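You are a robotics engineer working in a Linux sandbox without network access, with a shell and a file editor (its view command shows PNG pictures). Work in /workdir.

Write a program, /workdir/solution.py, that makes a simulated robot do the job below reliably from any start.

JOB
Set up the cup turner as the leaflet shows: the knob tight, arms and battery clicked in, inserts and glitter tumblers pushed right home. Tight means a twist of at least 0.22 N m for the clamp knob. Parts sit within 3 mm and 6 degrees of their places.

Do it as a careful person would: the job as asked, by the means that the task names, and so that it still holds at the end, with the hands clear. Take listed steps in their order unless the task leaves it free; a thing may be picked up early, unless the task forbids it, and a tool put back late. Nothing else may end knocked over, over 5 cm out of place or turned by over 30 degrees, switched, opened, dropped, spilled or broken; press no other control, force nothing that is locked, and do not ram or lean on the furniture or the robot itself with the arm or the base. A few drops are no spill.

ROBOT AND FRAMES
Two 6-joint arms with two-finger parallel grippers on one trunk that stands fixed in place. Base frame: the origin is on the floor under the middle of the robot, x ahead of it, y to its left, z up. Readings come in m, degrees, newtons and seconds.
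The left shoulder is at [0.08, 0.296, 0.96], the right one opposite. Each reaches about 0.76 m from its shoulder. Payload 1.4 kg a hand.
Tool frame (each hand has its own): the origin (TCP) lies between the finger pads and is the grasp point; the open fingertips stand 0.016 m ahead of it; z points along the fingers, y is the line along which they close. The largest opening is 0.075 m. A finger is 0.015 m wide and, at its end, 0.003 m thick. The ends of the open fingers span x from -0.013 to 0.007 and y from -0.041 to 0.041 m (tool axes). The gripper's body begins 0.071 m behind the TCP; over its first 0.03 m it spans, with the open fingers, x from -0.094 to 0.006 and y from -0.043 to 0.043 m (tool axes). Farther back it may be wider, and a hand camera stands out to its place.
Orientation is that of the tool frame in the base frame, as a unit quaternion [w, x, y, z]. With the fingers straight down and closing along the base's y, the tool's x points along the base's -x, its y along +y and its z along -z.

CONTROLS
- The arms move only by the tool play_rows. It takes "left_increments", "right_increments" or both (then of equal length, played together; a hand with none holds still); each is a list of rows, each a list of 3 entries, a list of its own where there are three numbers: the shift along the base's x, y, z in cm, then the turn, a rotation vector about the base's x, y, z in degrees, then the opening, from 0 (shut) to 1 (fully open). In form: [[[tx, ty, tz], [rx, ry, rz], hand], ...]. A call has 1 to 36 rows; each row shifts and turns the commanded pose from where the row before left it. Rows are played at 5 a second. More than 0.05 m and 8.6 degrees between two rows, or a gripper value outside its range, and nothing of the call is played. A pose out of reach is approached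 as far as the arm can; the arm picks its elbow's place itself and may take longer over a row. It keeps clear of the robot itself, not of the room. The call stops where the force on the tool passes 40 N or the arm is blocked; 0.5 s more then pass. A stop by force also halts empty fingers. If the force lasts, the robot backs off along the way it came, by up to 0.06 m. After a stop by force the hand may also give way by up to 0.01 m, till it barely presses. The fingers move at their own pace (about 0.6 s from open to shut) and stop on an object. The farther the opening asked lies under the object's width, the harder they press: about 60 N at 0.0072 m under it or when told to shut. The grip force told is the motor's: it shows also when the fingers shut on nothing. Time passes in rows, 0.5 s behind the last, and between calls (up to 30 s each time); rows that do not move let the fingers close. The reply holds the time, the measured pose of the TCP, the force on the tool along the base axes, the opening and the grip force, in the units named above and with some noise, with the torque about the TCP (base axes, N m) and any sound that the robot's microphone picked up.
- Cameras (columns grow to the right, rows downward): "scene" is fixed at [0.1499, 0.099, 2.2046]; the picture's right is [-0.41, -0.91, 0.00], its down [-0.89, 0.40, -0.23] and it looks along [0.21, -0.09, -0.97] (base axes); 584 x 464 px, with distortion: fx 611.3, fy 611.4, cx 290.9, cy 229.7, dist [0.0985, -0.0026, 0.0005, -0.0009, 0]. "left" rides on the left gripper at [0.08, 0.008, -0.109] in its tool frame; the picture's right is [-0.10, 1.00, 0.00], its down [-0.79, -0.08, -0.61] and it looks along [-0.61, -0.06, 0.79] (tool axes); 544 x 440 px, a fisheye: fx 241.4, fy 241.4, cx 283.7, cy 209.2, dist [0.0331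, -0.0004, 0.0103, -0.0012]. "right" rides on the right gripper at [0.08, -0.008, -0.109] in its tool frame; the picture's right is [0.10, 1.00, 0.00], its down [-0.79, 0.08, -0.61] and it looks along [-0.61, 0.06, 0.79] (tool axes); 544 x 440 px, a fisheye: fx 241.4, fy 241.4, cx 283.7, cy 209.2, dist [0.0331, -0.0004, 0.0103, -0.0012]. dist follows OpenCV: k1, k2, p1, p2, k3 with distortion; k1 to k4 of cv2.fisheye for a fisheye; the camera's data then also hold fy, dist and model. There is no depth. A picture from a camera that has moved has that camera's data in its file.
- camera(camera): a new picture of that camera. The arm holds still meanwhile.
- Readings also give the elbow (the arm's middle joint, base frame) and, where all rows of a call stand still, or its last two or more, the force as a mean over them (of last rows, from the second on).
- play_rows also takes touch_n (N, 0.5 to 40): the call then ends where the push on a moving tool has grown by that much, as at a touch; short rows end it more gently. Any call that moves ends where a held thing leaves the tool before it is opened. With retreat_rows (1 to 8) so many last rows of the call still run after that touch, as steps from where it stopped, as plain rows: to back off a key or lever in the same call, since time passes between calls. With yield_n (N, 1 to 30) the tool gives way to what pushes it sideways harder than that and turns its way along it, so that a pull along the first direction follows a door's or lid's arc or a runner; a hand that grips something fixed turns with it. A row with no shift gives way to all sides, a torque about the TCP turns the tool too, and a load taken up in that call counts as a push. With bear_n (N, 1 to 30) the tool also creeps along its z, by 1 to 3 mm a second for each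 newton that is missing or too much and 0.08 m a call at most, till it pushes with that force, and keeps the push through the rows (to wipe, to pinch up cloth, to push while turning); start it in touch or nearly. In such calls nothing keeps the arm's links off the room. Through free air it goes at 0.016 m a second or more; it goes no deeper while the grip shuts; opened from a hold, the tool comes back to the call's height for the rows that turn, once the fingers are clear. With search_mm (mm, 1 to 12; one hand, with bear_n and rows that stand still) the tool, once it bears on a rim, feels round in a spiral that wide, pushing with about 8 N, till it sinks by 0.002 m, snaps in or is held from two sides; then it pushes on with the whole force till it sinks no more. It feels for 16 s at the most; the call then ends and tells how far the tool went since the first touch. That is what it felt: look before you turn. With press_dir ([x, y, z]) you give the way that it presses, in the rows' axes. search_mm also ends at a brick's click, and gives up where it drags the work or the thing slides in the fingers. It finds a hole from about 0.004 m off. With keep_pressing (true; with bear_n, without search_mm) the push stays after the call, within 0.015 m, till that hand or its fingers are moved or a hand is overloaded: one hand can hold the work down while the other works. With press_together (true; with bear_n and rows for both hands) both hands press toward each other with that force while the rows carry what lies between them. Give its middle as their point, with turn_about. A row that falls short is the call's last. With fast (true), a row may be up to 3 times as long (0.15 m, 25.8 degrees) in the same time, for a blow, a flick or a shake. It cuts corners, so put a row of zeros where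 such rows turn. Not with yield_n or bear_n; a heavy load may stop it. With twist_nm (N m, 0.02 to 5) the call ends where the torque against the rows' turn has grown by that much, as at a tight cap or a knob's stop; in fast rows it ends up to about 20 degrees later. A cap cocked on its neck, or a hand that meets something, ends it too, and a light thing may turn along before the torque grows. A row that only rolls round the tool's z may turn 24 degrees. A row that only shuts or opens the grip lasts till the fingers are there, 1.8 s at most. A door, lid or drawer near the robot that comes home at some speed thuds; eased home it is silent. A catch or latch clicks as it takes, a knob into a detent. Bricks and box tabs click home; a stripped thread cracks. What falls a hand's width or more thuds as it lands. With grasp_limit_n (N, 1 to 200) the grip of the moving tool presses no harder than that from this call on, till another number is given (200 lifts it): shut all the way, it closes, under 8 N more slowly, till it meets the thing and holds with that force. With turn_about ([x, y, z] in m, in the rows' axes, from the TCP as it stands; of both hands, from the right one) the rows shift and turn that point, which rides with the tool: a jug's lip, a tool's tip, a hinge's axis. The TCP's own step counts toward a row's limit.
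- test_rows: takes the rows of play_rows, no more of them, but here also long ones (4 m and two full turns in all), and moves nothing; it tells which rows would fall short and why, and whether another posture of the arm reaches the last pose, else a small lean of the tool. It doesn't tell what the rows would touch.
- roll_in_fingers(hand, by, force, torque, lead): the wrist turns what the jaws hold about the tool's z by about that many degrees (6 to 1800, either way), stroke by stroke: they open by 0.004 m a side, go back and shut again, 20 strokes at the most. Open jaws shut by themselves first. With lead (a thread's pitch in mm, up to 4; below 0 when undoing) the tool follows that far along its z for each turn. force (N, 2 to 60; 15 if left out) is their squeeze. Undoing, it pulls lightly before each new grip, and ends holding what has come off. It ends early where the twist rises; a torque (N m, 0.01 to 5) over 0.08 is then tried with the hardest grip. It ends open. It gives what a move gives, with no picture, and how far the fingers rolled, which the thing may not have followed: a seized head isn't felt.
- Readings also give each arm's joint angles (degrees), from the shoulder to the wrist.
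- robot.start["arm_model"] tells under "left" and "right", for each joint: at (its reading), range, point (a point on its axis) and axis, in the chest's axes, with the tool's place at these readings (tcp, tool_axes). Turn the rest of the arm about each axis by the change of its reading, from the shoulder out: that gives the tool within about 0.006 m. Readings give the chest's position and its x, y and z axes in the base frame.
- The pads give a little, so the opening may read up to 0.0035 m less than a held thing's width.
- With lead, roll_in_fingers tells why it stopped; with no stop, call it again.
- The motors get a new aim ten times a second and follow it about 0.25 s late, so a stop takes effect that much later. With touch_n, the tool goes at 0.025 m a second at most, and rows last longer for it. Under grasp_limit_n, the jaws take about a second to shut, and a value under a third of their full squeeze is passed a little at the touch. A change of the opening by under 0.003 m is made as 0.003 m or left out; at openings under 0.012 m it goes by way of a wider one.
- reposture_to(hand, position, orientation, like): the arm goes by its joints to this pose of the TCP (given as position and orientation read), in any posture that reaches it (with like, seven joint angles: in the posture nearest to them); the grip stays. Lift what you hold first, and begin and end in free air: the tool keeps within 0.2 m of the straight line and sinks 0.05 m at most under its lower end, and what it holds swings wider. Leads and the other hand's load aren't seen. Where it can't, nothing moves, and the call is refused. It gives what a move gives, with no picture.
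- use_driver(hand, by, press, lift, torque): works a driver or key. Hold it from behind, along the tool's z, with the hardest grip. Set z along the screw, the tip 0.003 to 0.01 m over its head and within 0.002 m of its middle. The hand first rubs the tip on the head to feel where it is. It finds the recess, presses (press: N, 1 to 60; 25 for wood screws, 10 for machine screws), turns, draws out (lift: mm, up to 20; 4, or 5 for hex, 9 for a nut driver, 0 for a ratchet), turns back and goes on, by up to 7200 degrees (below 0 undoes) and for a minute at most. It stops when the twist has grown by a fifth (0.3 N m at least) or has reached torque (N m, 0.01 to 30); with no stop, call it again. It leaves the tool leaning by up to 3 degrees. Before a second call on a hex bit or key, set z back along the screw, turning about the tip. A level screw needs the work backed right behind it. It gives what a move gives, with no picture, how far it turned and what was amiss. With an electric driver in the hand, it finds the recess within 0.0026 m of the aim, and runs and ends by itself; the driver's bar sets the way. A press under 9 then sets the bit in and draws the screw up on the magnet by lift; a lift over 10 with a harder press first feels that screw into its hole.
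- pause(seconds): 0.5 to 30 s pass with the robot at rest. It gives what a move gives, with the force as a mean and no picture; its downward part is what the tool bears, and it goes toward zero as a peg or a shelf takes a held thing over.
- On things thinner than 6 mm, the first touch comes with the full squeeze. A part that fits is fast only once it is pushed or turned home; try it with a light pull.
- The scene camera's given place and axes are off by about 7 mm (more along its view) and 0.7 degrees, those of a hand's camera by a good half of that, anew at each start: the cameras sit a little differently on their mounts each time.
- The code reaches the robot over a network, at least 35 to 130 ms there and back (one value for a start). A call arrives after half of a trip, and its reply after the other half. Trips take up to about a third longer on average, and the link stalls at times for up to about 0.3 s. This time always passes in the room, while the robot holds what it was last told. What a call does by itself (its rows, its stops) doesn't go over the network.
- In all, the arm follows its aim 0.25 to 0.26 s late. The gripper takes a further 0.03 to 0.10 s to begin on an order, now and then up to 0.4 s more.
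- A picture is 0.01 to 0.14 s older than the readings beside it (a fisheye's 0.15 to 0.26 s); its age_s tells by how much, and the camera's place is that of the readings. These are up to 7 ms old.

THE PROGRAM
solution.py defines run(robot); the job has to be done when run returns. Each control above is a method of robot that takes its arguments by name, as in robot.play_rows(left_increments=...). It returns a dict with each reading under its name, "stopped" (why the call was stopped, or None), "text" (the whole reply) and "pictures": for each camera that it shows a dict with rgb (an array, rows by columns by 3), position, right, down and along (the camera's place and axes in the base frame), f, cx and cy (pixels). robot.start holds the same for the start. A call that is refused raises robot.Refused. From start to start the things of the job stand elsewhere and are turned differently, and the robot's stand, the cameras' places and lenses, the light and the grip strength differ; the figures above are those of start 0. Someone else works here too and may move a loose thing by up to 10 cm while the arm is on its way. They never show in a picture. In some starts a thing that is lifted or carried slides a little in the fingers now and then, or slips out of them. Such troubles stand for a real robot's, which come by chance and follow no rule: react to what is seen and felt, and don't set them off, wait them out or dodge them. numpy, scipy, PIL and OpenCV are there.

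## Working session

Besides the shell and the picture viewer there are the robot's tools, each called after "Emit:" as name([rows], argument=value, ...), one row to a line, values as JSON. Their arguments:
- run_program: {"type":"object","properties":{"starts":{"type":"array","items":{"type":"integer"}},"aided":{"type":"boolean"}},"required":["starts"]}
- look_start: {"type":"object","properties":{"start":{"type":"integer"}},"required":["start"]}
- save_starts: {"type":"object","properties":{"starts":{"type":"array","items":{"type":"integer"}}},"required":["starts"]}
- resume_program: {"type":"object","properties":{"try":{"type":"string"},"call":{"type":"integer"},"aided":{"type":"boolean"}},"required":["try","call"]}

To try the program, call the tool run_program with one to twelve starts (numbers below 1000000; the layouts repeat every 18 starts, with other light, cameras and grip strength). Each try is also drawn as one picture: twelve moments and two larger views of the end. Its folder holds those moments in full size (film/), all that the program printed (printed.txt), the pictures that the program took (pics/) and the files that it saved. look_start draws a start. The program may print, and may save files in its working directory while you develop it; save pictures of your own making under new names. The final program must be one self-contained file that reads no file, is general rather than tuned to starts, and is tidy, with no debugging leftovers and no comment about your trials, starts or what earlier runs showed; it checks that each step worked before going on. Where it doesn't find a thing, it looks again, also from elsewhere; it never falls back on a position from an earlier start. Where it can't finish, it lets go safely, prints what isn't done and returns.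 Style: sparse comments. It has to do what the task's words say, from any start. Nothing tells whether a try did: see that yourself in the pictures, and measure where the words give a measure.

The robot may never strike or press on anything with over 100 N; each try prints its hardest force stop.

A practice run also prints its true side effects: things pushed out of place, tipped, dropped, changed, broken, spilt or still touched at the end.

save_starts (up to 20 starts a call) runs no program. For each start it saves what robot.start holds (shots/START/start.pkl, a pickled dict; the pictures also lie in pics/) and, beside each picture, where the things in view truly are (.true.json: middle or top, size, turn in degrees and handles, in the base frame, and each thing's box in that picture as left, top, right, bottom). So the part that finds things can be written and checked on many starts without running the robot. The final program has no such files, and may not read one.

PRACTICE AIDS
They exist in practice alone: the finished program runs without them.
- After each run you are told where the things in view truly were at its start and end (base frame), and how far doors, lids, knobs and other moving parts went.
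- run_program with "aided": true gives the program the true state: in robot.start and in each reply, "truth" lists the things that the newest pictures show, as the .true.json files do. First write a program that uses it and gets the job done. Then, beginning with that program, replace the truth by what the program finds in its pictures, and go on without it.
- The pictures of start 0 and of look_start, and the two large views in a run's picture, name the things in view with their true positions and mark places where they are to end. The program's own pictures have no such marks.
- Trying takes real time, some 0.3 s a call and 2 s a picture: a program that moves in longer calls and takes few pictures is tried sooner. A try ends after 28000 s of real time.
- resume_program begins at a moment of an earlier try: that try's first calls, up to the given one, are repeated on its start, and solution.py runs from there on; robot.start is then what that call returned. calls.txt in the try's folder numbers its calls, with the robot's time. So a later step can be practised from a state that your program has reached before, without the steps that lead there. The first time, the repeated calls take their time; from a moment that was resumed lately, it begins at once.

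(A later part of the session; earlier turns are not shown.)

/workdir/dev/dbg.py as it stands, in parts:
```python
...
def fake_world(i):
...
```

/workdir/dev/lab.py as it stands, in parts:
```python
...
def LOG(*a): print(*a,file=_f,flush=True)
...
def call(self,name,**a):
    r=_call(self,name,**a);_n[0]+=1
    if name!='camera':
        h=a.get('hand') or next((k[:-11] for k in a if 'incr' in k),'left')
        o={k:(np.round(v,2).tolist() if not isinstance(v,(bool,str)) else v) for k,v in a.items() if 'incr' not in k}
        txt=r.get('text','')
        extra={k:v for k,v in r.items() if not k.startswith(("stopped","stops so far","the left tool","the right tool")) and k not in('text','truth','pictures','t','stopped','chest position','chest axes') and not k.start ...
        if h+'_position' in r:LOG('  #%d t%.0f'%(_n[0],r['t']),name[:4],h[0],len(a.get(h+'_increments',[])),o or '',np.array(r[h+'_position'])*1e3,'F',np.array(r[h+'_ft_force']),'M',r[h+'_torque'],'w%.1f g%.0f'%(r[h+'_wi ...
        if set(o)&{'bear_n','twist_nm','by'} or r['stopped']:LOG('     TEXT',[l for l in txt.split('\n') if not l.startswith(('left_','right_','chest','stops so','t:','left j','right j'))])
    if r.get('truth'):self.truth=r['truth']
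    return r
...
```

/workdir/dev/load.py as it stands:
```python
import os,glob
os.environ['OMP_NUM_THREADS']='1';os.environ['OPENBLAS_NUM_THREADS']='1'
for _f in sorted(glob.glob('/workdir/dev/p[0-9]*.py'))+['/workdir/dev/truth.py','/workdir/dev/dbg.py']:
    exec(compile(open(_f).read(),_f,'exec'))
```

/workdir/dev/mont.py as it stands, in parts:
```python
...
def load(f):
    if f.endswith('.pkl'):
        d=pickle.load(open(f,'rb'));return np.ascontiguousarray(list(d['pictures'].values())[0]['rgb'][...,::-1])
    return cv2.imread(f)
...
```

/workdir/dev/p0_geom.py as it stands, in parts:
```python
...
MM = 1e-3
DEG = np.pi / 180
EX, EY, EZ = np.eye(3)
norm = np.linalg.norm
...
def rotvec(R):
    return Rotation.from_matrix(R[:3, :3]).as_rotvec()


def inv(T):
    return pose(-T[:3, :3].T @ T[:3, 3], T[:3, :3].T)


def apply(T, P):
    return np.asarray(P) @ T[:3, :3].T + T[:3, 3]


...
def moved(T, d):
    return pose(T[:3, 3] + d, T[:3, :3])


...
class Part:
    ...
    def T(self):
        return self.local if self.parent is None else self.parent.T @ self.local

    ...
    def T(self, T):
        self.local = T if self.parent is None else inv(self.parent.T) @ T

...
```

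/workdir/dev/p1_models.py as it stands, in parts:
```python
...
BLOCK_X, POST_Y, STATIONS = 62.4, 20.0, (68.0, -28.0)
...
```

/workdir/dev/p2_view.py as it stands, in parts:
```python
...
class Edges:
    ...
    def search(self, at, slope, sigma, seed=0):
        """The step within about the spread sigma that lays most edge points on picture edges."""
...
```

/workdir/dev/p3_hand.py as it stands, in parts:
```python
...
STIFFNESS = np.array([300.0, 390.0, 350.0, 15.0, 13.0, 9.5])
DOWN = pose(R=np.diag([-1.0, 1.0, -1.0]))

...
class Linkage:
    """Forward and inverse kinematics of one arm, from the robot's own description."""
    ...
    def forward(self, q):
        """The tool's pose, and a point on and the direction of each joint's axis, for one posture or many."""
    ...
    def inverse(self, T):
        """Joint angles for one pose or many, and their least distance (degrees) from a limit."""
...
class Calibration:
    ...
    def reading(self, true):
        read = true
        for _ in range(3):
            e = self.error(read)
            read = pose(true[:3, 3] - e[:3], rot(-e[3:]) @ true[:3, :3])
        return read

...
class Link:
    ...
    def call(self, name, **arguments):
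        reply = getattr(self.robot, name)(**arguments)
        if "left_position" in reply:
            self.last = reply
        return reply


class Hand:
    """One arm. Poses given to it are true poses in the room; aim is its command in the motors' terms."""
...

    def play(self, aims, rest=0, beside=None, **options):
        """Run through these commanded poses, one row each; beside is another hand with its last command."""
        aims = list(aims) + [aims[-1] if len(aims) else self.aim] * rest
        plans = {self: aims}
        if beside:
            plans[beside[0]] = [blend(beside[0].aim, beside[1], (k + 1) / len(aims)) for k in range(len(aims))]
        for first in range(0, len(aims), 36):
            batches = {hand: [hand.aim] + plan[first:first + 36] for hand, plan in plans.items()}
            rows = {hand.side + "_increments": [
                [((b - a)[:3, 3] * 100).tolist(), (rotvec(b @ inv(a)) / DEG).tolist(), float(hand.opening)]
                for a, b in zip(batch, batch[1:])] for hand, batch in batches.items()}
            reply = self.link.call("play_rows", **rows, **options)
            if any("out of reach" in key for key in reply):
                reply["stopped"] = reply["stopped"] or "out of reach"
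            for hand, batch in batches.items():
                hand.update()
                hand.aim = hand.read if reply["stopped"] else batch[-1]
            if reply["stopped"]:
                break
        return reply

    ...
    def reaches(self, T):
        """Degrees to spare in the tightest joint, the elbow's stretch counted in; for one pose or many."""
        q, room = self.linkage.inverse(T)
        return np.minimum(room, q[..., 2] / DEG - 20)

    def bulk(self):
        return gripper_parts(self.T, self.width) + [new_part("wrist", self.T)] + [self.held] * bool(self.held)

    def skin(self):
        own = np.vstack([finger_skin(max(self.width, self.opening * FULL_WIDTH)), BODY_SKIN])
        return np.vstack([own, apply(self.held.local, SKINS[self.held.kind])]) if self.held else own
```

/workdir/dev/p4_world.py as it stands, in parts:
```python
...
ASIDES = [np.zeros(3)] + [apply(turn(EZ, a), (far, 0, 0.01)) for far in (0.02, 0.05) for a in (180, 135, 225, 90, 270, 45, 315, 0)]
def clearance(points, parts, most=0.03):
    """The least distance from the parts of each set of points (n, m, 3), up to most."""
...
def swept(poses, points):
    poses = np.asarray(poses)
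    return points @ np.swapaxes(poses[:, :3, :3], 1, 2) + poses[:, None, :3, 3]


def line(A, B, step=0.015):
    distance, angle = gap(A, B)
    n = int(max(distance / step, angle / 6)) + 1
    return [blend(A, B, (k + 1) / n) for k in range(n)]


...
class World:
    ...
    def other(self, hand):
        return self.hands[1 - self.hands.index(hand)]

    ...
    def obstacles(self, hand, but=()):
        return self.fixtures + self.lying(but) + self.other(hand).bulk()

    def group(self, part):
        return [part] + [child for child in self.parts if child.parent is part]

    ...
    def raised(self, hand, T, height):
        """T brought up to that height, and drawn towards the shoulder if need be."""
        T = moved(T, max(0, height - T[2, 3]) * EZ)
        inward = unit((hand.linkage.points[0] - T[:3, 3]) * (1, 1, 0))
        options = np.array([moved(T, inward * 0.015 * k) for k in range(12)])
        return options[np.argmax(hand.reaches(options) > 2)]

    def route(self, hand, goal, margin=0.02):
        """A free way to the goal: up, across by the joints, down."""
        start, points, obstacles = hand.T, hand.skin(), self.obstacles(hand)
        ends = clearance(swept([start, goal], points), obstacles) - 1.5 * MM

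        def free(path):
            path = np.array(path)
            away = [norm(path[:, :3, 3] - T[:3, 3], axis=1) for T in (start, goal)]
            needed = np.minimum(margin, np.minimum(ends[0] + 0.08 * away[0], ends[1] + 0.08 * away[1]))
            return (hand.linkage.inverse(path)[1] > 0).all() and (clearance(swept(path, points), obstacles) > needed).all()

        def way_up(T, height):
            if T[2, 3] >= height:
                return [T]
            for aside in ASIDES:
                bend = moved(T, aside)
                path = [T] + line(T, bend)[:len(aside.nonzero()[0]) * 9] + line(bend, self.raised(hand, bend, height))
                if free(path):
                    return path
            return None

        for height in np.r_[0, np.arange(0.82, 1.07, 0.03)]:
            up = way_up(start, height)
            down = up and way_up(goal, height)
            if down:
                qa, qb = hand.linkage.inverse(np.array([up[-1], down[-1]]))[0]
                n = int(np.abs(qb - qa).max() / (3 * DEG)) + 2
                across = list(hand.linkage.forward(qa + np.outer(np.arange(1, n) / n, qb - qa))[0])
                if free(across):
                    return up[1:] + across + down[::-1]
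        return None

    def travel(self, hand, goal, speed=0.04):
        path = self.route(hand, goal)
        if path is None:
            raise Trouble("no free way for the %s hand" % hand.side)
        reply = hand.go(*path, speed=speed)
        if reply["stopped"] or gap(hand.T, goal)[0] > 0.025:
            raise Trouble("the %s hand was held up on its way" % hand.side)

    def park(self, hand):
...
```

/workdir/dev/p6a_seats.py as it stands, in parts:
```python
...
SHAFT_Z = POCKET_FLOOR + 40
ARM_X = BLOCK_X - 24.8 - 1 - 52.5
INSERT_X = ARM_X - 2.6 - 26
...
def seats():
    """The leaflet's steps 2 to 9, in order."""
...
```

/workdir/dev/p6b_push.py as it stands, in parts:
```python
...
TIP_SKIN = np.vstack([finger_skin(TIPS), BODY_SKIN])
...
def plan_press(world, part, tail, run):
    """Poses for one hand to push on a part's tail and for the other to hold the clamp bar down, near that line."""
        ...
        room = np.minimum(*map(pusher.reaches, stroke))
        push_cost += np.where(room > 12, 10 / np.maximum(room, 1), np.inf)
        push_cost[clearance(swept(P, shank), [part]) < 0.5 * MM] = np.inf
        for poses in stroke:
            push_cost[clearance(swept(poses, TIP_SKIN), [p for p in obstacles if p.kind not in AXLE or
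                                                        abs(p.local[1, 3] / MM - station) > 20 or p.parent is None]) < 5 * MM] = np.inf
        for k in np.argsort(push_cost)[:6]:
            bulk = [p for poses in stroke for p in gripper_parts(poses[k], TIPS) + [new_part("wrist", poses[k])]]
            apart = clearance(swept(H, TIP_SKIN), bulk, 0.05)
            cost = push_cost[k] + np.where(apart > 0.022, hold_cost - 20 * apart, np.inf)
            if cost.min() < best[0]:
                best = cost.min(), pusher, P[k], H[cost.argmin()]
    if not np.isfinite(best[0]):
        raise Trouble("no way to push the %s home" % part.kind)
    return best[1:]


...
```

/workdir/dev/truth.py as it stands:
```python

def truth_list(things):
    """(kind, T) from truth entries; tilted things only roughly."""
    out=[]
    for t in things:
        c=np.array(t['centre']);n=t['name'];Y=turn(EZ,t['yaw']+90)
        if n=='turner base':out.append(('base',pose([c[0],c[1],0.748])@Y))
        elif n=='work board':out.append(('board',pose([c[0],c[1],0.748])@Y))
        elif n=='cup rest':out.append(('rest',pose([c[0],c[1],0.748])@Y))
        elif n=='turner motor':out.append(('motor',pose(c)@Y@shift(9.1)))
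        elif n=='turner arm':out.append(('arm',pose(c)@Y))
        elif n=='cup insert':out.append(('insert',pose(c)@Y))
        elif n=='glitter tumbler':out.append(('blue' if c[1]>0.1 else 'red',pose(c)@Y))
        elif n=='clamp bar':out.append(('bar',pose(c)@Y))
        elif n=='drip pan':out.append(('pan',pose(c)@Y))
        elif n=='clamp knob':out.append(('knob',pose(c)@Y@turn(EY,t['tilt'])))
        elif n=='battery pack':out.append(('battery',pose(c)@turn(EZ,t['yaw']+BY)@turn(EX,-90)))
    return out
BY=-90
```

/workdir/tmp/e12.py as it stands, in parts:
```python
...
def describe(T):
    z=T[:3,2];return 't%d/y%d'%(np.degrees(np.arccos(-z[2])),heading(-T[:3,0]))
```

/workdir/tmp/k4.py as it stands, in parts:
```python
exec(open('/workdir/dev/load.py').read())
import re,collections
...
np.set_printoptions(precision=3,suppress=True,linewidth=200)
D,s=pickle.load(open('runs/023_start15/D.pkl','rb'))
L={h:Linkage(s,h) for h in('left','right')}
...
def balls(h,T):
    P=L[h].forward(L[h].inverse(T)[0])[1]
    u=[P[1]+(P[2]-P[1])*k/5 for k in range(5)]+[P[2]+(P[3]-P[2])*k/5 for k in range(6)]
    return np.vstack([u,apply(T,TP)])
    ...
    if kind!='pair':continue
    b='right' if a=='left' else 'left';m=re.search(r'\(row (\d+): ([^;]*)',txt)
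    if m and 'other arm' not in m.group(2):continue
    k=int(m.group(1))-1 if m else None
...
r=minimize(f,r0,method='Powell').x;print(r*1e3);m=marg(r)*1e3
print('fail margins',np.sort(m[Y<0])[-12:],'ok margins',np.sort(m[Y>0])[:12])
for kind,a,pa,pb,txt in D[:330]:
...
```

```bash
cd /workdir; cat > tmp/k5.py <<'E'
exec(open('/workdir/dev/load.py').read())
import re,collections
from scipy.optimize import minimize
np.set_printoptions(precision=3,suppress=True,linewidth=200)
D,s=pickle.load(open('runs/023_start15/D.pkl','rb'))
L={h:Linkage(s,h) for h in('left','right')}
print(L['left'].points,L['left'].axes,L['left'].wrist,L['left'].tool,np.degrees(L['left'].at))
X=[];Y=[]
for kind,a,pa,pb,txt in D:
    if kind!='pair':continue
    b='right' if a=='left' else 'left';m=re.search(r'\(row (\d+): ([^;]*)',txt)
    if m and 'other arm' not in m.group(2):continue
    k=int(m.group(1))-1 if m else None
    for i,y in ([(k-1,1),(k,-1)] if m else [(33,1)]):
        X.append([(L[h].forward(L[h].inverse(T)[0])[1],T) for h,T in((a,pa[i]),(b,pb[i]))]);Y.append(y)
Y=np.array(Y);print(len(Y),(Y<0).sum())
P=np.array([[x[0] for x in p] for p in X]);T=np.array([[x[1] for x in p] for p in X])
s=np.linspace(0,1,9)[:,None]
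def seg(a,b):return a[...,None,:]+s*(b-a)[...,None,:]
def tp(p):return T[...,:3,:3]@np.array(p)+T[...,:3,3]
def marg(v):
    r=v[:5];segs=[seg(P[...,1,:],P[...,2,:]),seg(P[...,2,:],P[...,3,:]),seg(P[...,3,:],P[...,4,:]),seg(P[...,4,:],tp((v[5],0,v[6]))),seg(tp((v[5],0,v[6])),tp((v[7],0,v[8])))]
    B=np.concatenate(segs,-2);R=np.repeat(r,9)
    return (norm(B[:,0,:,None]-B[:,1,None],axis=-1)-R[:,None]-R).min((1,2))
v0=np.array([50,55,55,50,30,-44.5,-120,-10,-20])*MM
f=lambda v:(np.maximum(0.002-Y*marg(v),0)**2).sum()*1e3+((v-v0)**2).sum()*1
v=minimize(f,v0,method='Powell').x;print(v*1e3,f(v));m=marg(v)*1e3
print('fail margins',np.sort(m[Y<0])[-12:],'ok margins',np.sort(m[Y>0])[:12])
E
python3 tmp/k5.py
```

```text
[[0.06  0.3   0.919]
 [0.077 0.29  0.96 ]
 [0.13  0.261 1.217]
 [0.349 0.136 1.215]
 [0.384 0.117 1.141]
 [0.349 0.136 1.106]] [[ 0.     0.    -1.   ]
 [ 0.492  0.87   0.   ]
 [ 0.492  0.87   0.   ]
 [ 0.492  0.87   0.   ]
 [ 0.87  -0.492  0.   ]
 [-0.001 -0.003  1.   ]] [0.349 0.136 1.141] [[-1.    -0.002  0.001  0.306]
 [-0.002  1.     0.003  0.137]
 [-0.002  0.003 -1.     0.974]
 [ 0.     0.     0.     1.   ]] [29.49 13.19 91.03 75.77 90.17 29.62]
228 81
[ 76.173  41.574  53.158  32.902  12.915 -56.017 -76.531 100.009  65.588] 5.371937588587269
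fail margins [ 5.852  6.075  6.33   6.338  7.288  8.541 12.107 13.024 13.337 14.417 14.731 15.137] ok margins [-29.362 -22.335 -15.283 -10.73  -10.423  -8.388  -8.196  -7.206  -6.582  -6.543  -6.064  -5.642]
```

```bash
cd /workdir; python3 - <<'E'
import re
p='dev/p3_hand.py';s=open(p).read()
s=s.replace('''            rows = {hand.side + "_increments": [
                [((b - a)[:3, 3] * 100).tolist(), (rotvec(b @ inv(a)) / DEG).tolist(), float(hand.opening)]
                for a, b in zip(batch, batch[1:])] for hand, batch in batches.items()}
''','''            rows = {hand.side + "_increments": hand.rows(batch) for hand, batch in batches.items()}
''')
s=s.replace('''    def play(self, aims, rest=0''','''    def rows(self, aims):
        return [[((b - a)[:3, 3] * 100).tolist(), (rotvec(b @ inv(a)) / DEG).tolist(), float(self.opening)]
                for a, b in zip(aims, aims[1:])]

    def may(self, path):
        """Whether the robot would let the arm through these poses."""
        picks = np.unique(np.linspace(len(path) - 1, 0, 34).astype(int))
        rows = self.rows([self.aim] + [self.calibration.reading(path[k]) for k in picks])
        return "fall short" not in self.link.call("test_rows", **{self.side + "_increments": rows})["text"]

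    def play(self, aims, rest=0''')
s=s.replace('''    def bulk(self):''','''    def balls(self, T):
        """Centres of the balls that cover the arm, for one pose or many."""
        P = self.linkage.forward(self.linkage.inverse(T)[0])[1]
        links = [P[..., j, :] + (P[..., j + 1, :] - P[..., j, :]) * k / 5 for j, n in ((1, 5), (2, 6)) for k in range(n)]
        return np.stack(links + [T[..., :3, :3] @ p + T[..., :3, 3] for p in HAND_BALLS], -2)

    def bulk(self):''')
s=s.replace('''DOWN = pose''','''HAND_BALLS = np.array([(-44.5, 0, -185), (-44.5, 0, -130), (-44.5, 35, -80), (-44.5, -35, -80), (-20, 0, -35)]) * MM
BALL_RADII = np.array([45] * 5 + [86] + [57] * 4 + [55, 73, 34, 21, 21, 24]) * MM
DOWN = pose''')
s+='''

def apart(a, b):
    """The gap between two arms, given their balls."""
    return (norm(a[..., None, :] - b[..., None, :, :], axis=-1) - BALL_RADII - BALL_RADII[:, None]).min((-1, -2))
'''
open(p,'w').write(s)
E
cat > tmp/r2.py <<'E'
exec(open('/workdir/dev/load.py').read())
np.set_printoptions(precision=3,suppress=True,linewidth=200)
w=fake_world(15);L,R=w.hands;base=w.base
S=seats()
for seat in S[:7]:
    c=[p for p in w.parts if p.kind==seat.kind and p.parent is None]
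    part=min(c,key=lambda p:-(inv(w.board.T)@p.T)[1,3]*np.sign(seat.local[1,3]));part.parent=base;part.local=seat.local;seat.part=part
tail=apply(part.T,(-0.0525,0,0))
pusher,P,H=plan_press(w,part,tail,0.004);print(pusher.side,describe(P),describe(H),P[:3,3],H[:3,3])
helper=w.other(pusher);helper.T=H;helper.width=0.008;pusher.width=0.008;pusher.opening=0.1
print('apart',apart(helper.balls(H),pusher.balls(P)))
goal=moved(P,-0.016*EX)
path=w.route(pusher,goal);print(np.array(path)[::3,:3,3], apart(helper.balls(H),pusher.balls(np.array(path)))[::3])
pts=pusher.skin();ob=w.obstacles(pusher)
for h in (0,.02,.04,.06,.1,.14):print(h,clearance(swept([moved(goal,h*EZ)],pts),ob),pusher.reaches(moved(goal,h*EZ)),pusher.linkage.inverse(moved(goal,h*EZ))[0]/DEG)
E
python3 tmp/r2.py
```

```text
right t52/y1 t14/y-75 [0.347 0.111 0.83 ] [0.495 0.116 0.87 ]
apart 0.04956918521105984Traceback (most recent call last):
  File "/workdir/tmp/r2.py", line 13, in <module>
    path=w.route(pusher,goal);print(np.array(path)[::3,:3,3], apart(helper.balls(H),pusher.balls(np.array(path)))[::3])
                                    ~~~~~~~~~~~~~~^^^^^^^^^^
IndexError: too many indices for array: array is 0-dimensional, but 3 were indexed
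```

```bash
cd /workdir; sed -i 's/^path=w.route.*$//' tmp/r2.py; cat >> tmp/r2.py <<'E'
print(pusher.T[:3,3],pusher.linkage.inverse(pusher.T)[0]/DEG)
for p in ob:
    c=clearance(swept([goal,moved(goal,0.03*EZ)],pts),[p])
    if c.min()<0.03:print(p.kind,c)
E
python3 tmp/r2.py
```

```text
right t52/y1 t14/y-75 [0.347 0.111 0.83 ] [0.495 0.116 0.87 ]
apart 0.04956918521105984
0 [0.016] 41.62713269814197 [ 67.719  40.333  93.975  18.861 136.373  55.046]
0.02 [0.017] 41.62713269814197 [ 67.719  38.21   92.52   22.439 136.373  55.046]
0.04 [0.027] 41.62713269814197 [ 67.719  36.326  90.705  26.138 136.373  55.046]
0.06 [0.03] 41.62713269814197 [ 67.719  34.696  88.52   29.953 136.373  55.046]
0.1 [0.03] 41.62713269814197 [ 67.719  32.263  82.976  37.93  136.373  55.046]
0.14 [0.03] 41.56623027286359 [ 67.719  31.066  75.67   46.434 136.373  55.046]
[ 0.26  -0.416  1.   ] [-28.417  -8.393 106.813  72.766  85.26  -28.061]
arm [0.016 0.021]
```

```bash
cd /workdir; python3 - <<'E'
p='dev/p4_world.py';s=open(p).read()
a=s.index('    def route(self');b=s.index('    def travel(')
s=s[:a]+'''    def route(self, hand, goal, margin=0.02):
        """A free way to the goal: up, across, down."""
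        start, points, obstacles = hand.T, hand.skin(), self.obstacles(hand)
        ends = clearance(swept([start, goal], points), obstacles) - 1.5 * MM

        def free(path):
            path = np.array(path)
            away = [norm(path[:, :3, 3] - T[:3, 3], axis=1) for T in (start, goal)]
            needed = np.minimum(margin, np.minimum(ends[0] + 0.08 * away[0], ends[1] + 0.08 * away[1]))
            q, room = hand.linkage.inverse(path)
            if room.min() <= 0 or np.abs(np.diff(q, axis=0, prepend=q[:1])).max() > 20 * DEG:
                return False
            return (clearance(swept(path, points), obstacles) > needed).all()

        def way_up(T, height):
            if T[2, 3] >= height:
                return [T]
            for aside in ASIDES:
                bend = moved(T, aside)
                path = [T] + line(T, bend)[:len(aside.nonzero()[0]) * 9] + line(bend, self.raised(hand, bend, height))
                if free(path):
                    return path
            return None

        def swing(qa, qb):
            n = int(np.abs(qb - qa).max() / (3 * DEG)) + 2
            return list(hand.linkage.forward(qa + np.outer(np.arange(1, n + 1) / n, qb - qa))[0])

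        def candidates():
            pairs, rng = [], np.random.default_rng(0)
            for height in np.r_[0, np.arange(0.82, 1.07, 0.03)]:
                up = way_up(start, height)
                down = up and way_up(goal, height)
                if down:
                    pairs.append((up, down, hand.linkage.inverse(np.array([up[-1], down[-1]]))[0]))
                    yield up, swing(*pairs[-1][2]), down
                    yield up, line(up[-1], down[-1]), down
            for k in range(60 * bool(pairs)):
                up, down, (qa, qb) = pairs[rng.integers(len(pairs))]
                via = qa + rng.uniform(size=6) * (qb - qa) + rng.normal(size=6) * (5 + k / 3) * DEG
                yield up, swing(qa, via) + swing(via, qb), down

        for up, across, down in candidates():
            path = up[1:] + across[:-1] + down[::-1]
            if free(across) and hand.may(path):
                return path
        return None

'''+s[b:]
open(p,'w').write(s)
p='dev/p6b_push.py';s=open(p).read()
s=s.replace('''            apart = clearance(swept(H, TIP_SKIN), bulk, 0.05)
            cost = push_cost[k] + np.where(apart > 0.022, hold_cost - 20 * apart, np.inf)''','''            room = np.minimum(clearance(swept(H, TIP_SKIN), bulk, 0.05), apart(helper.balls(H), pusher.balls(stroke[1][k])))
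            cost = push_cost[k] + np.where(room > 0.022, hold_cost - 20 * room, np.inf)''')
open(p,'w').write(s)
p='dev/p6a_seats.py';s=open(p).read()
s=s.replace("ARM_X = BLOCK_X - 24.8 - 1 - 52.5","ARM_X = -15.2")
open(p,'w').write(s)
E
cat >> dev/dbg.py <<'E'
Hand.may=lambda s,p:True
E
sed -i 's/^pts=pusher/t0=time.time();path=w.route(pusher,goal);print(time.time()-t0,np.array(path)[::3,:3,3], apart(helper.balls(H),pusher.balls(np.array(path)))[::3]);sys.exit()\npts=pusher/' tmp/r2.py; python3 tmp/r2.py
sed -i "s/    if name!='camera':/    if name not in('camera','test_rows'):/" dev/lab.py
python3 - <<'E'
p='/workdir/dev/lab.py';s=open(p).read()
s=s.replace("    if r.get('truth'):self.truth","    if name=='test_rows' and 'fall short' in r['text']:LOG('  test #%d'%_n[0],r['text'][-110:])\n    if r.get('truth'):self.truth")
open(p,'w').write(s)
E
dev/mk.sh dev/p[0-7]*.py dev/truth.py dev/lab.py tmp/e12.py
```

```text
right t52/y1 t14/y-75 [0.348 0.111 0.83 ] [0.495 0.116 0.87 ]
apart 0.049612689664011125
0.033719778060913086 [[ 0.262 -0.402  0.996]
 [ 0.268 -0.361  0.982]
 [ 0.273 -0.319  0.969]
 [ 0.279 -0.277  0.955]
 [ 0.285 -0.236  0.942]
 [ 0.29  -0.194  0.928]
 [ 0.296 -0.153  0.915]
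 [ 0.302 -0.111  0.901]
 [ 0.307 -0.07   0.888]
 [ 0.313 -0.028  0.875]
 [ 0.319  0.014  0.861]
 [ 0.324  0.055  0.848]
 [ 0.33   0.097  0.834]] [0.375 0.376 0.338 0.3   0.264 0.23  0.199 0.171 0.144 0.114 0.087 0.067 0.055]
```

Emit:
resume_program(try="013_start15", call=232, aided=true)

```text
start 15: the program ran to its end; ended at 697 s after 265 calls; force stops 0; side effects: none; picture: runs/024_start15/film.png
truly, at the start (base frame, m): turner base middle [0.433, 0.044, 0.807], turned -89.0 degrees; turner motor middle [0.494, 0.231, 0.779], turned -89.0 degrees; drip pan middle [0.434, 0.434, 0.756], turned -51.0 degrees; cup insert middle [0.325, 0.32, 0.778], turned -89.0 degrees; glitter tumbler middle [0.45, -0.233, 0.783], turned -89.0 degrees; turner motor middle [0.487, -0.123, 0.779], turned 1.0 degrees; drip pan middle [0.39, -0.374, 0.756], turned 3.0 degrees; cup insert middle [0.339, -0.236, 0.778], turned -89.0 degrees; glitter tumbler middle [0.436, 0.322, 0.783], turned -89.0 degrees; clamp bar middle [0.287, 0.086, 0.753], turned -89.0 degrees; turner arm middle [0.341, 0.214, 0.76], turned -89.0 degrees; turner arm middle [0.35, -0.13, 0.76], turned -89.0 degrees; clamp knob middle [0.311, -0.071, 0.758], turned 97.0 degrees; battery pack middle [0.245, -0.147, 0.761], turned -179.0 degrees; work board middle [0.418, 0.044, 0.744], turned -89.0 degrees; cup rest middle [0.405, -0.234, 0.753], turned -89.0 degrees
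truly, at the end (base frame, m): turner base middle [0.435, 0.046, 0.807], turned -89.0 degrees; turner motor middle [0.487, 0.115, 0.811], turned -89.0 degrees; drip pan middle [0.434, 0.434, 0.756], turned -51.0 degrees; cup insert middle [0.39, 0.113, 0.819], turned -89.0 degrees; glitter tumbler middle [0.41, 0.113, 0.818], turned -89.0 degrees; turner motor middle [0.489, 0.019, 0.811], turned -89.0 degrees; drip pan middle [0.39, -0.374, 0.756], turned 3.0 degrees; cup insert middle [0.339, -0.236, 0.778], turned -89.0 degrees; glitter tumbler middle [0.437, 0.322, 0.783], turned -88.0 degrees; clamp bar middle [0.497, 0.067, 0.847], turned -89.0 degrees; turner arm middle [0.418, 0.113, 0.82], turned -89.0 degrees; turner arm middle [0.35, -0.13, 0.76], turned -89.0 degrees; clamp knob middle [0.497, 0.067, 0.862], turned 78.0 degrees; battery pack middle [0.245, -0.147, 0.761], turned -179.0 degrees; work board middle [0.419, 0.044, 0.744], turned -89.0 degrees; cup rest middle [0.392, 0.321, 0.753], turned -88.0 degrees
```

```bash
cd /workdir; python3 dev/show.py runs/024_start15 270 600 0 | sed -e 's/  *< #/ #/' -e 's/ w[0-9.]* g[0-9]*//' | cut -c1-200
```

```text
PART [-19.1 68.1 72.2|-0.3 -0.8 -0.2]
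TRUTH base ([0.433, 0.046, 0.807], -89.0, 0) [('er arm', ([-17.8, 67.3, 70. ]), -88.0, 93)]
PRESS right t52/y1 t14/y-75 [ 63.5 71. 121.7]
HOLDING [1.3 -2.9 1.4|0.7 0.2 -0.1] [ 2.5 -0.9 18.8]
OFF [ 1. -1.5 -0.4] force 0.2 held [-0.2 0.2 -0.1] #291 F [-2.6 -0.8 0.6]
OFF [ 2. -2. -0.8] force 2.2 held [-0.4 0.8 -0.7] #292 F [-5.8 -1.6 1.7]
OFF [ 2.9 -1.5 0.2] force 4.2 held [-1.1 0.4 -0.3] #293 F [-4. 3. 1.4]
OFF [ 4.4 -1.8 0.8] force 5.9 held [-1.2 0. -0.2] #294 F [-4.5 6.9 -0.4]
TRUTH base ([0.433, 0.046, 0.807], -89.0, 0) [('er arm', ([-16.8, 67.3, 70. ]), -89.0, 93)]
OFF [ 5. -1.7 0.7] force 8.0 held [-1.5 -0.1 -0.4] #296 F [-9.1 -0.5 2.2]
OFF [ 6.2 -1.3 1.2] force 9.9 held [-3.2 0. -1.7] #297 F [-12.4 -1.1 3.4]
OFF [ 7.5 -2. 1.1] force 11.7 held [-3.4 0.1 -1.9] #298 F [-14. 0.7 2.6]
OFF [ 8.4 -2. 1.1] force 13.7 held [-3.4 0.2 -1.9] #299 F [-16.7 2.8 4.6]
TRUTH base ([0.434, 0.046, 0.807], -89.0, 0) [('er arm', ([-17.8, 68.3, 70. ]), -90.0, 93)]
OFF [ 9.2 -1.9 1.8] force 15.8 held [-3.7 0. -2.1] #301 F [-20.1 -5.1 2.3]
OFF [10.3 -2.2 1.9] force 17.7 held [-3.9 0. -2.2] #302 F [-23.2 -5.2 4.2]
 #303 t470 play r 3 [361.6 107.9 829. ] F [-22.3 1.7 5.4] {'heard': 'snap'}
OFF [12. -2.3 2.2] force 19.2 held [-4.2 -0.1 -2.5]
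OFF [12.9 -2.8 3.1] force 21.3 held [-4.2 -0.2 -2.6] #304 F [-26.4 -5.6 4.9]
TRUTH base ([0.434, 0.046, 0.807], -89.0, 0) [('er arm', ([-15.8, 68.3, 70. ]), -89.0, 92)]
TRUTH base ([0.434, 0.046, 0.807], -89.0, 0) [('er arm', ([-15.8, 68.3, 70. ]), -89.0, 92)]
PART [-13.7 68.1 71.7|-0.1 -0.4 -0.2]
TRUTH base ([0.434, 0.046, 0.807], -89.0, 0) [('er arm', ([-15.8, 67.3, 72. ]), -89.0, 90)]
MOVE insert 5.426311635629807 [('left', (0.05), ((0.008), (0.008)))]
OFF [-52.6 0.2 0.4|-0.2 -0.3 0.3] #340 F [-2.4 1.3 -0.4]
OFF [-49.2 0.6 0.4|-0.1 -0.4 0.2] force -0.1 #341 F [-3.3 1.3 0.4]
OFF [-47.8 -0.3 0.7|-0.4 0.1 0.1] force 0.3 #342 F [-3.5 2.7 -0.6]
OFF [-46.6 -0.6 0.0|-0.1 0.2 0.2] force 0.8 #343 F [-3.4 2.3 -0.7]
OFF [-44.9 -0.0 -0.1|-0.1 -0.1 0.0] force 1.1 #344 F [-3. 0.9 -0.7]
OFF [-43.4 -0.8 0.4|-0.1 -0.1 -0.1] force 1.5 #345 F [ 4. -3.5 -1.4]
OFF [-41.3 0.0 0.6|-0.0 0.1 0.1] force 1.8 #346 F [ 1.7 -3.9 -2. ]
OFF [-39.4 -0.2 0.1|-0.2 0.1 0.3] force 2.0 #347 F [-3.5 1.9 -2.7]
OFF [-34.9 -0.2 0.4|-0.1 0.1 0.4] force 2.5 #348 F [-5.1 0.2 -1.9]
OFF [-30.5 -0.2 0.3|-0.2 -0.3 0.2] force 2.9 #349 F [-3.9 1.8 -3.6]
OFF [-25.4 -0.1 0.2|-0.1 -0.1 0.3] force 3.1 #350 F [-1.4 -0.6 -1.4]
OFF [-17.5 -0.2 -0.1|-0.3 -0.6 0.4] force 2.6 #351 F [-3.7 1.6 -1.4]
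OFF [-10.5 0.0 -0.2|-0.0 -0.3 -0.0] force 2.4 #352 F [-6.3 3.3 -0.9]
OFF [-3.6 -0.0 -0.3|0.1 0.0 0.1] force 2.1 #353 F [-4.8 1.6 0.2]
OFF [1.1 -0.2 -0.4|-0.1 0.1 0.1] force 2.5 #354 F [-4.7 1.4 -0.9]
OFF [1.8 0.4 0.0|-0.1 1.3 -0.1] force 3.8 #355 F [-3.9 -1.4 1.4]
OFF [2.2 0.2 -0.3|0.1 0.6 0.0] force 5.4 #356 F [-8. 0.8 -1.1]
TRUTH base ([0.434, 0.046, 0.807], -89.0, 0) [('insert', ([-44.8, 66.8, 72. ]), -88.0, 91)]
PART [-43.7 67.7 71.0|0.1 0.6 -0.1]
TRUTH base ([0.434, 0.046, 0.807], -89.0, 0) [('insert', ([-44.8, 66.8, 71. ]), -89.0, 90)]
PRESS right t52/y1 t14/y-90 [ 64.4 71.7 121.7]
HOLDING [2.4 -2.5 1.5|0.4 -0.0 -0.3] [-1. 0.5 20. ]
OFF [ 0.2 0.7 -0. ] force -0.2 held [-0.1 -0.1 -0. ] #379 F [-2.5 -4.3 -0.5]
OFF [ 1.2 1.1 -3. ] force 1.7 held [ 0. -0.1 -0. ] #380 F [-5. -4.2 0.1]
OFF [ 1.7 0.3 -3. ] force 3.9 held [-1.2 -0.5 -1. ] #381 F [-3.9 -1.1 -1.5]
OFF [ 2.3 -0. -2.8] force 6.0 held [-2.7 -0.7 -1.7] #382 F [-6. -0.7 -0.3]
TRUTH base ([0.434, 0.046, 0.807], -89.0, 0) [('insert', ([-44.8, 66.8, 72. ]), -89.0, 89)]
OFF [ 3.1 0.5 -1.7] force 8.0 held [-3. -1. -2.1] #384 F [-9.8 -0.9 -0.4]
OFF [ 4.2 -0.7 -2.5] force 9.9 held [-3.2 -0.7 -2.1] #385 F [-10.6 1.2 0.1]
OFF [ 4.7 -0.6 -2.8] force 12.1 held [-3.4 -1.3 -2.1] #386 F [-13.5 -3.7 0.9]
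OFF [ 5.3 -0.3 -1.4] force 14.2 held [-3.6 -1.3 -2.1] #387 F [-17.1 -8.1 0. ]
TRUTH base ([0.434, 0.046, 0.807], -89.0, 0) [('insert', ([-44.8, 67.8, 72. ]), -89.0, 89)]
OFF [ 6.1 -1. -2.7] force 16.3 held [-3.7 -1.5 -2.2] #389 F [-17.9 -3.6 1.2]
OFF [ 6.8 -1.4 -2.6] force 18.3 held [-3.9 -1.4 -2.4] #390 F [-18.2 0.2 -0.6]
OFF [ 7.8 -1.2 -1.4] force 20.3 held [-4.2 -1.4 -2.4] #391 F [-24.3 -9.1 0.5]
OFF [ 8.5 -1.3 -1.5] force 22.3 held [-4. -1.4 -2.6] #392 F [-21.9 8.1 -0.9]
TRUTH base ([0.435, 0.046, 0.807], -89.0, 0) [('insert', ([-44.8, 67.8, 72. ]), -89.0, 89)]
TRUTH base ([0.435, 0.046, 0.807], -89.0, 0) [('insert', ([-44.8, 67.8, 72. ]), -89.0, 89)]
PART [-43.8 68.0 71.9|0.1 0.9 -0.1]
TRUTH base ([0.435, 0.046, 0.807], -89.0, 0) [('insert', ([-44.8, 67.8, 71. ]), -89.0, 90)]
MOVE red 5.456835374956347 [('right', (0.05620000000000001), ((0.008), (0.008)))]
OFF [-101.1 -0.0 0.2|-0.1 -0.2 0.0] #426 F [-3.8 -7. -0.4]
OFF [-97.2 0.3 0.3|-0.1 -0.3 -0.3] force -0.3 #427 F [-2.2 -3.7 -1.2]
OFF [-95.1 -1.1 -0.2|-0.0 0.1 -0.0] force 0.0 #428 F [-2.2 -2.5 -0.9]
OFF [-91.9 -0.5 0.7|0.0 -0.2 -0.2] force -0.0 #429 F [ 3.7 7.2 -2.1]
OFF [-89.5 -1.1 0.2|0.0 -0.2 -0.2] force 0.1 #430 F [-3.2 -3.8 -1.4]
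OFF [-86.2 -0.9 0.4|0.1 -0.3 -0.2] force 0.1 #431 F [-2.8 -2.7 -1.1]
OFF [-79.9 -1.0 0.6|0.3 -0.3 -0.3] force -0.0 #432 F [-2.4 -2.5 -0.3]
OFF [-74.3 -1.1 0.7|0.2 -0.3 -0.3] force 0.1 #433 F [-4. -4.8 -1.8]
OFF [-68.8 -0.5 0.7|0.0 -0.3 -0.3] force 0.2 #434 F [-2. -3.7 -1.3]
OFF [-62.2 0.0 1.3|0.0 -0.5 -0.3] force 0.0 #435 F [-2.4 -1. -0.1]
OFF [-56.2 -0.5 1.1|0.2 -0.5 -0.3] force 0.1 #436 F [-3.1 -2.6 -1.7]
OFF [-50.1 0.1 0.8|0.0 -0.5 -0.3] force 0.0 #437 F [-5.6 -7.3 -1.3]
OFF [-44.0 -0.3 0.7|0.1 -0.5 -0.3] force -0.0 #438 F [-2.9 -3.9 -0.9]
OFF [-37.9 -0.8 0.5|0.1 -0.5 -0.3] force -0.0 #439 F [-3.2 -3.4 -0.3]
OFF [-33.3 -0.5 0.7|0.1 -0.5 -0.3] force 0.4 #440 F [-2. -2.9 -0.8]
OFF [-27.2 0.0 2.0|0.0 -0.7 -0.3] force 0.4 #441 F [-2.9 -3.7 -0.5]
OFF [-20.0 -0.6 1.0|-0.1 -0.7 -0.4] force 0.0 #442 F [-5.6 -8.1 -0.6]
OFF [-14.3 -0.6 1.0|-0.1 -0.4 -0.5] force 0.1 #443 F [-2.7 -3.5 -0.4]
OFF [-8.4 -0.7 1.2|-0.3 -0.2 -0.6] force 0.1 #444 F [-2.7 -2. 0.3]
OFF [-3.4 -0.2 1.2|-0.2 -0.2 -0.6] force 0.4 #445 F [-7. -6.5 1. ]
OFF [-2.2 -0.2 1.1|-0.2 0.6 -0.1] force 1.8 #446 F [3.5 5.3 2.4]
OFF [-1.4 -0.1 1.1|-0.3 0.2 0.0] force 3.3 #447 F [-2.2 0.7 0.8]
OFF [-1.0 -0.6 1.4|-0.2 -0.0 -0.1] force 5.0 #448 F [-1.7 4.5 1.7]
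TRUTH base ([0.435, 0.046, 0.807], -89.0, 0) [('umbler', ([-24.8, 68.4, 71. ]), -89.0, 90)]
PART [-29.6 67.3 72.9|14.9 1.8 -0.6]
TRUTH base ([0.435, 0.046, 0.807], -89.0, 0) [('umbler', ([-24.8, 67.4, 70. ]), -89.0, 90)]
PRESS right t52/y1 t14/y-90 [ 64.4 71.7 121.7]
HOLDING [2.1 -4.6 3.1|1.0 0.2 -0.2] [-1.3 0.3 21.3]
 test #465 ould meet the robot's body; short by 0.01 m and 1.0 degrees; another posture of the arm reaches the last pose)
 test #466 ould meet the robot's body; short by 0.01 m and 1.0 degrees; another posture of the arm reaches the last pose)
 test #467 uld meet the robot's body; short by 0.005 m and 0.0 degrees; another posture of the arm reaches the last pose)
OFF [-0.5 0.2 0.1] force 0.5 held [-0. -0.2 0.2] #474 F [-2.2 -4.4 1.5]
OFF [4.3 1.1 2.2] force 0.6 held [-0.7 -0.3 -0.4] #475 F [-1.9 -5.7 0.7]
OFF [ 5.6 2. -0.6] force 2.4 held [-0.3 -0.1 -0.3] #476 F [-1.8 0.4 1.1]
OFF [ 6.3 0.6 -0.1] force 4.6 held [-1.5 -0.9 -0.1] #477 F [-4.1 -1.4 -1. ]
TRUTH base ([0.435, 0.046, 0.807], -89.0, 0) [('umbler', ([-24.8, 67.4, 70. ]), -89.0, 90)]
OFF [7.2 1. 1.2] force 6.6 held [-2. -0.6 -0.6] #479 F [-9.6 -7.9 0.6]
OFF [7.7 0.7 1. ] force 8.8 held [-2.2 -0.4 -0.8] #480 F [-9.8 -3.4 0.6]
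OFF [8.1 0.9 0.9] force 11.1 held [-2.3 -0.6 -0.9] #481 F [-11.6 -4.5 1.2]
OFF [9.2 0.2 0. ] force 13.0 held [-2.5 -0.7 -0.8] #482 F [-11.7 3.5 0.5]
TRUTH base ([0.435, 0.046, 0.807], -89.0, 0) [('umbler', ([-24.8, 67.4, 70. ]), -89.0, 90)]
OFF [10. 0.2 0.1] force 15.1 held [-2.7 -0.9 -0.8] #484 F [-14.9 1.1 -1. ]
OFF [10.7 0.5 0. ] force 17.2 held [-2.6 -0.6 -0.9] #485 F [-18.5 -2.8 -1.8]
OFF [11.5 -0.4 -0.3] force 19.3 held [-3. -0.9 -1.4] #486 F [-18. 4.9 -0.5]
OFF [12.2 -0.2 -0. ] force 21.4 held [-3. -0.8 -1.3] #487 F [-21.1 -1.1 0.4]
TRUTH base ([0.435, 0.046, 0.807], -89.0, 0) [('umbler', ([-23.8, 67.4, 70. ]), -89.0, 90)]
TRUTH base ([0.435, 0.046, 0.807], -89.0, 0) [('umbler', ([-23.8, 67.4, 70. ]), -89.0, 90)]
PART [-26.0 67.5 70.5|14.9 1.8 -0.5]
TRUTH base ([0.435, 0.046, 0.807], -89.0, 0) [('umbler', ([-23.8, 67.4, 70. ]), -89.0, 90)]
```

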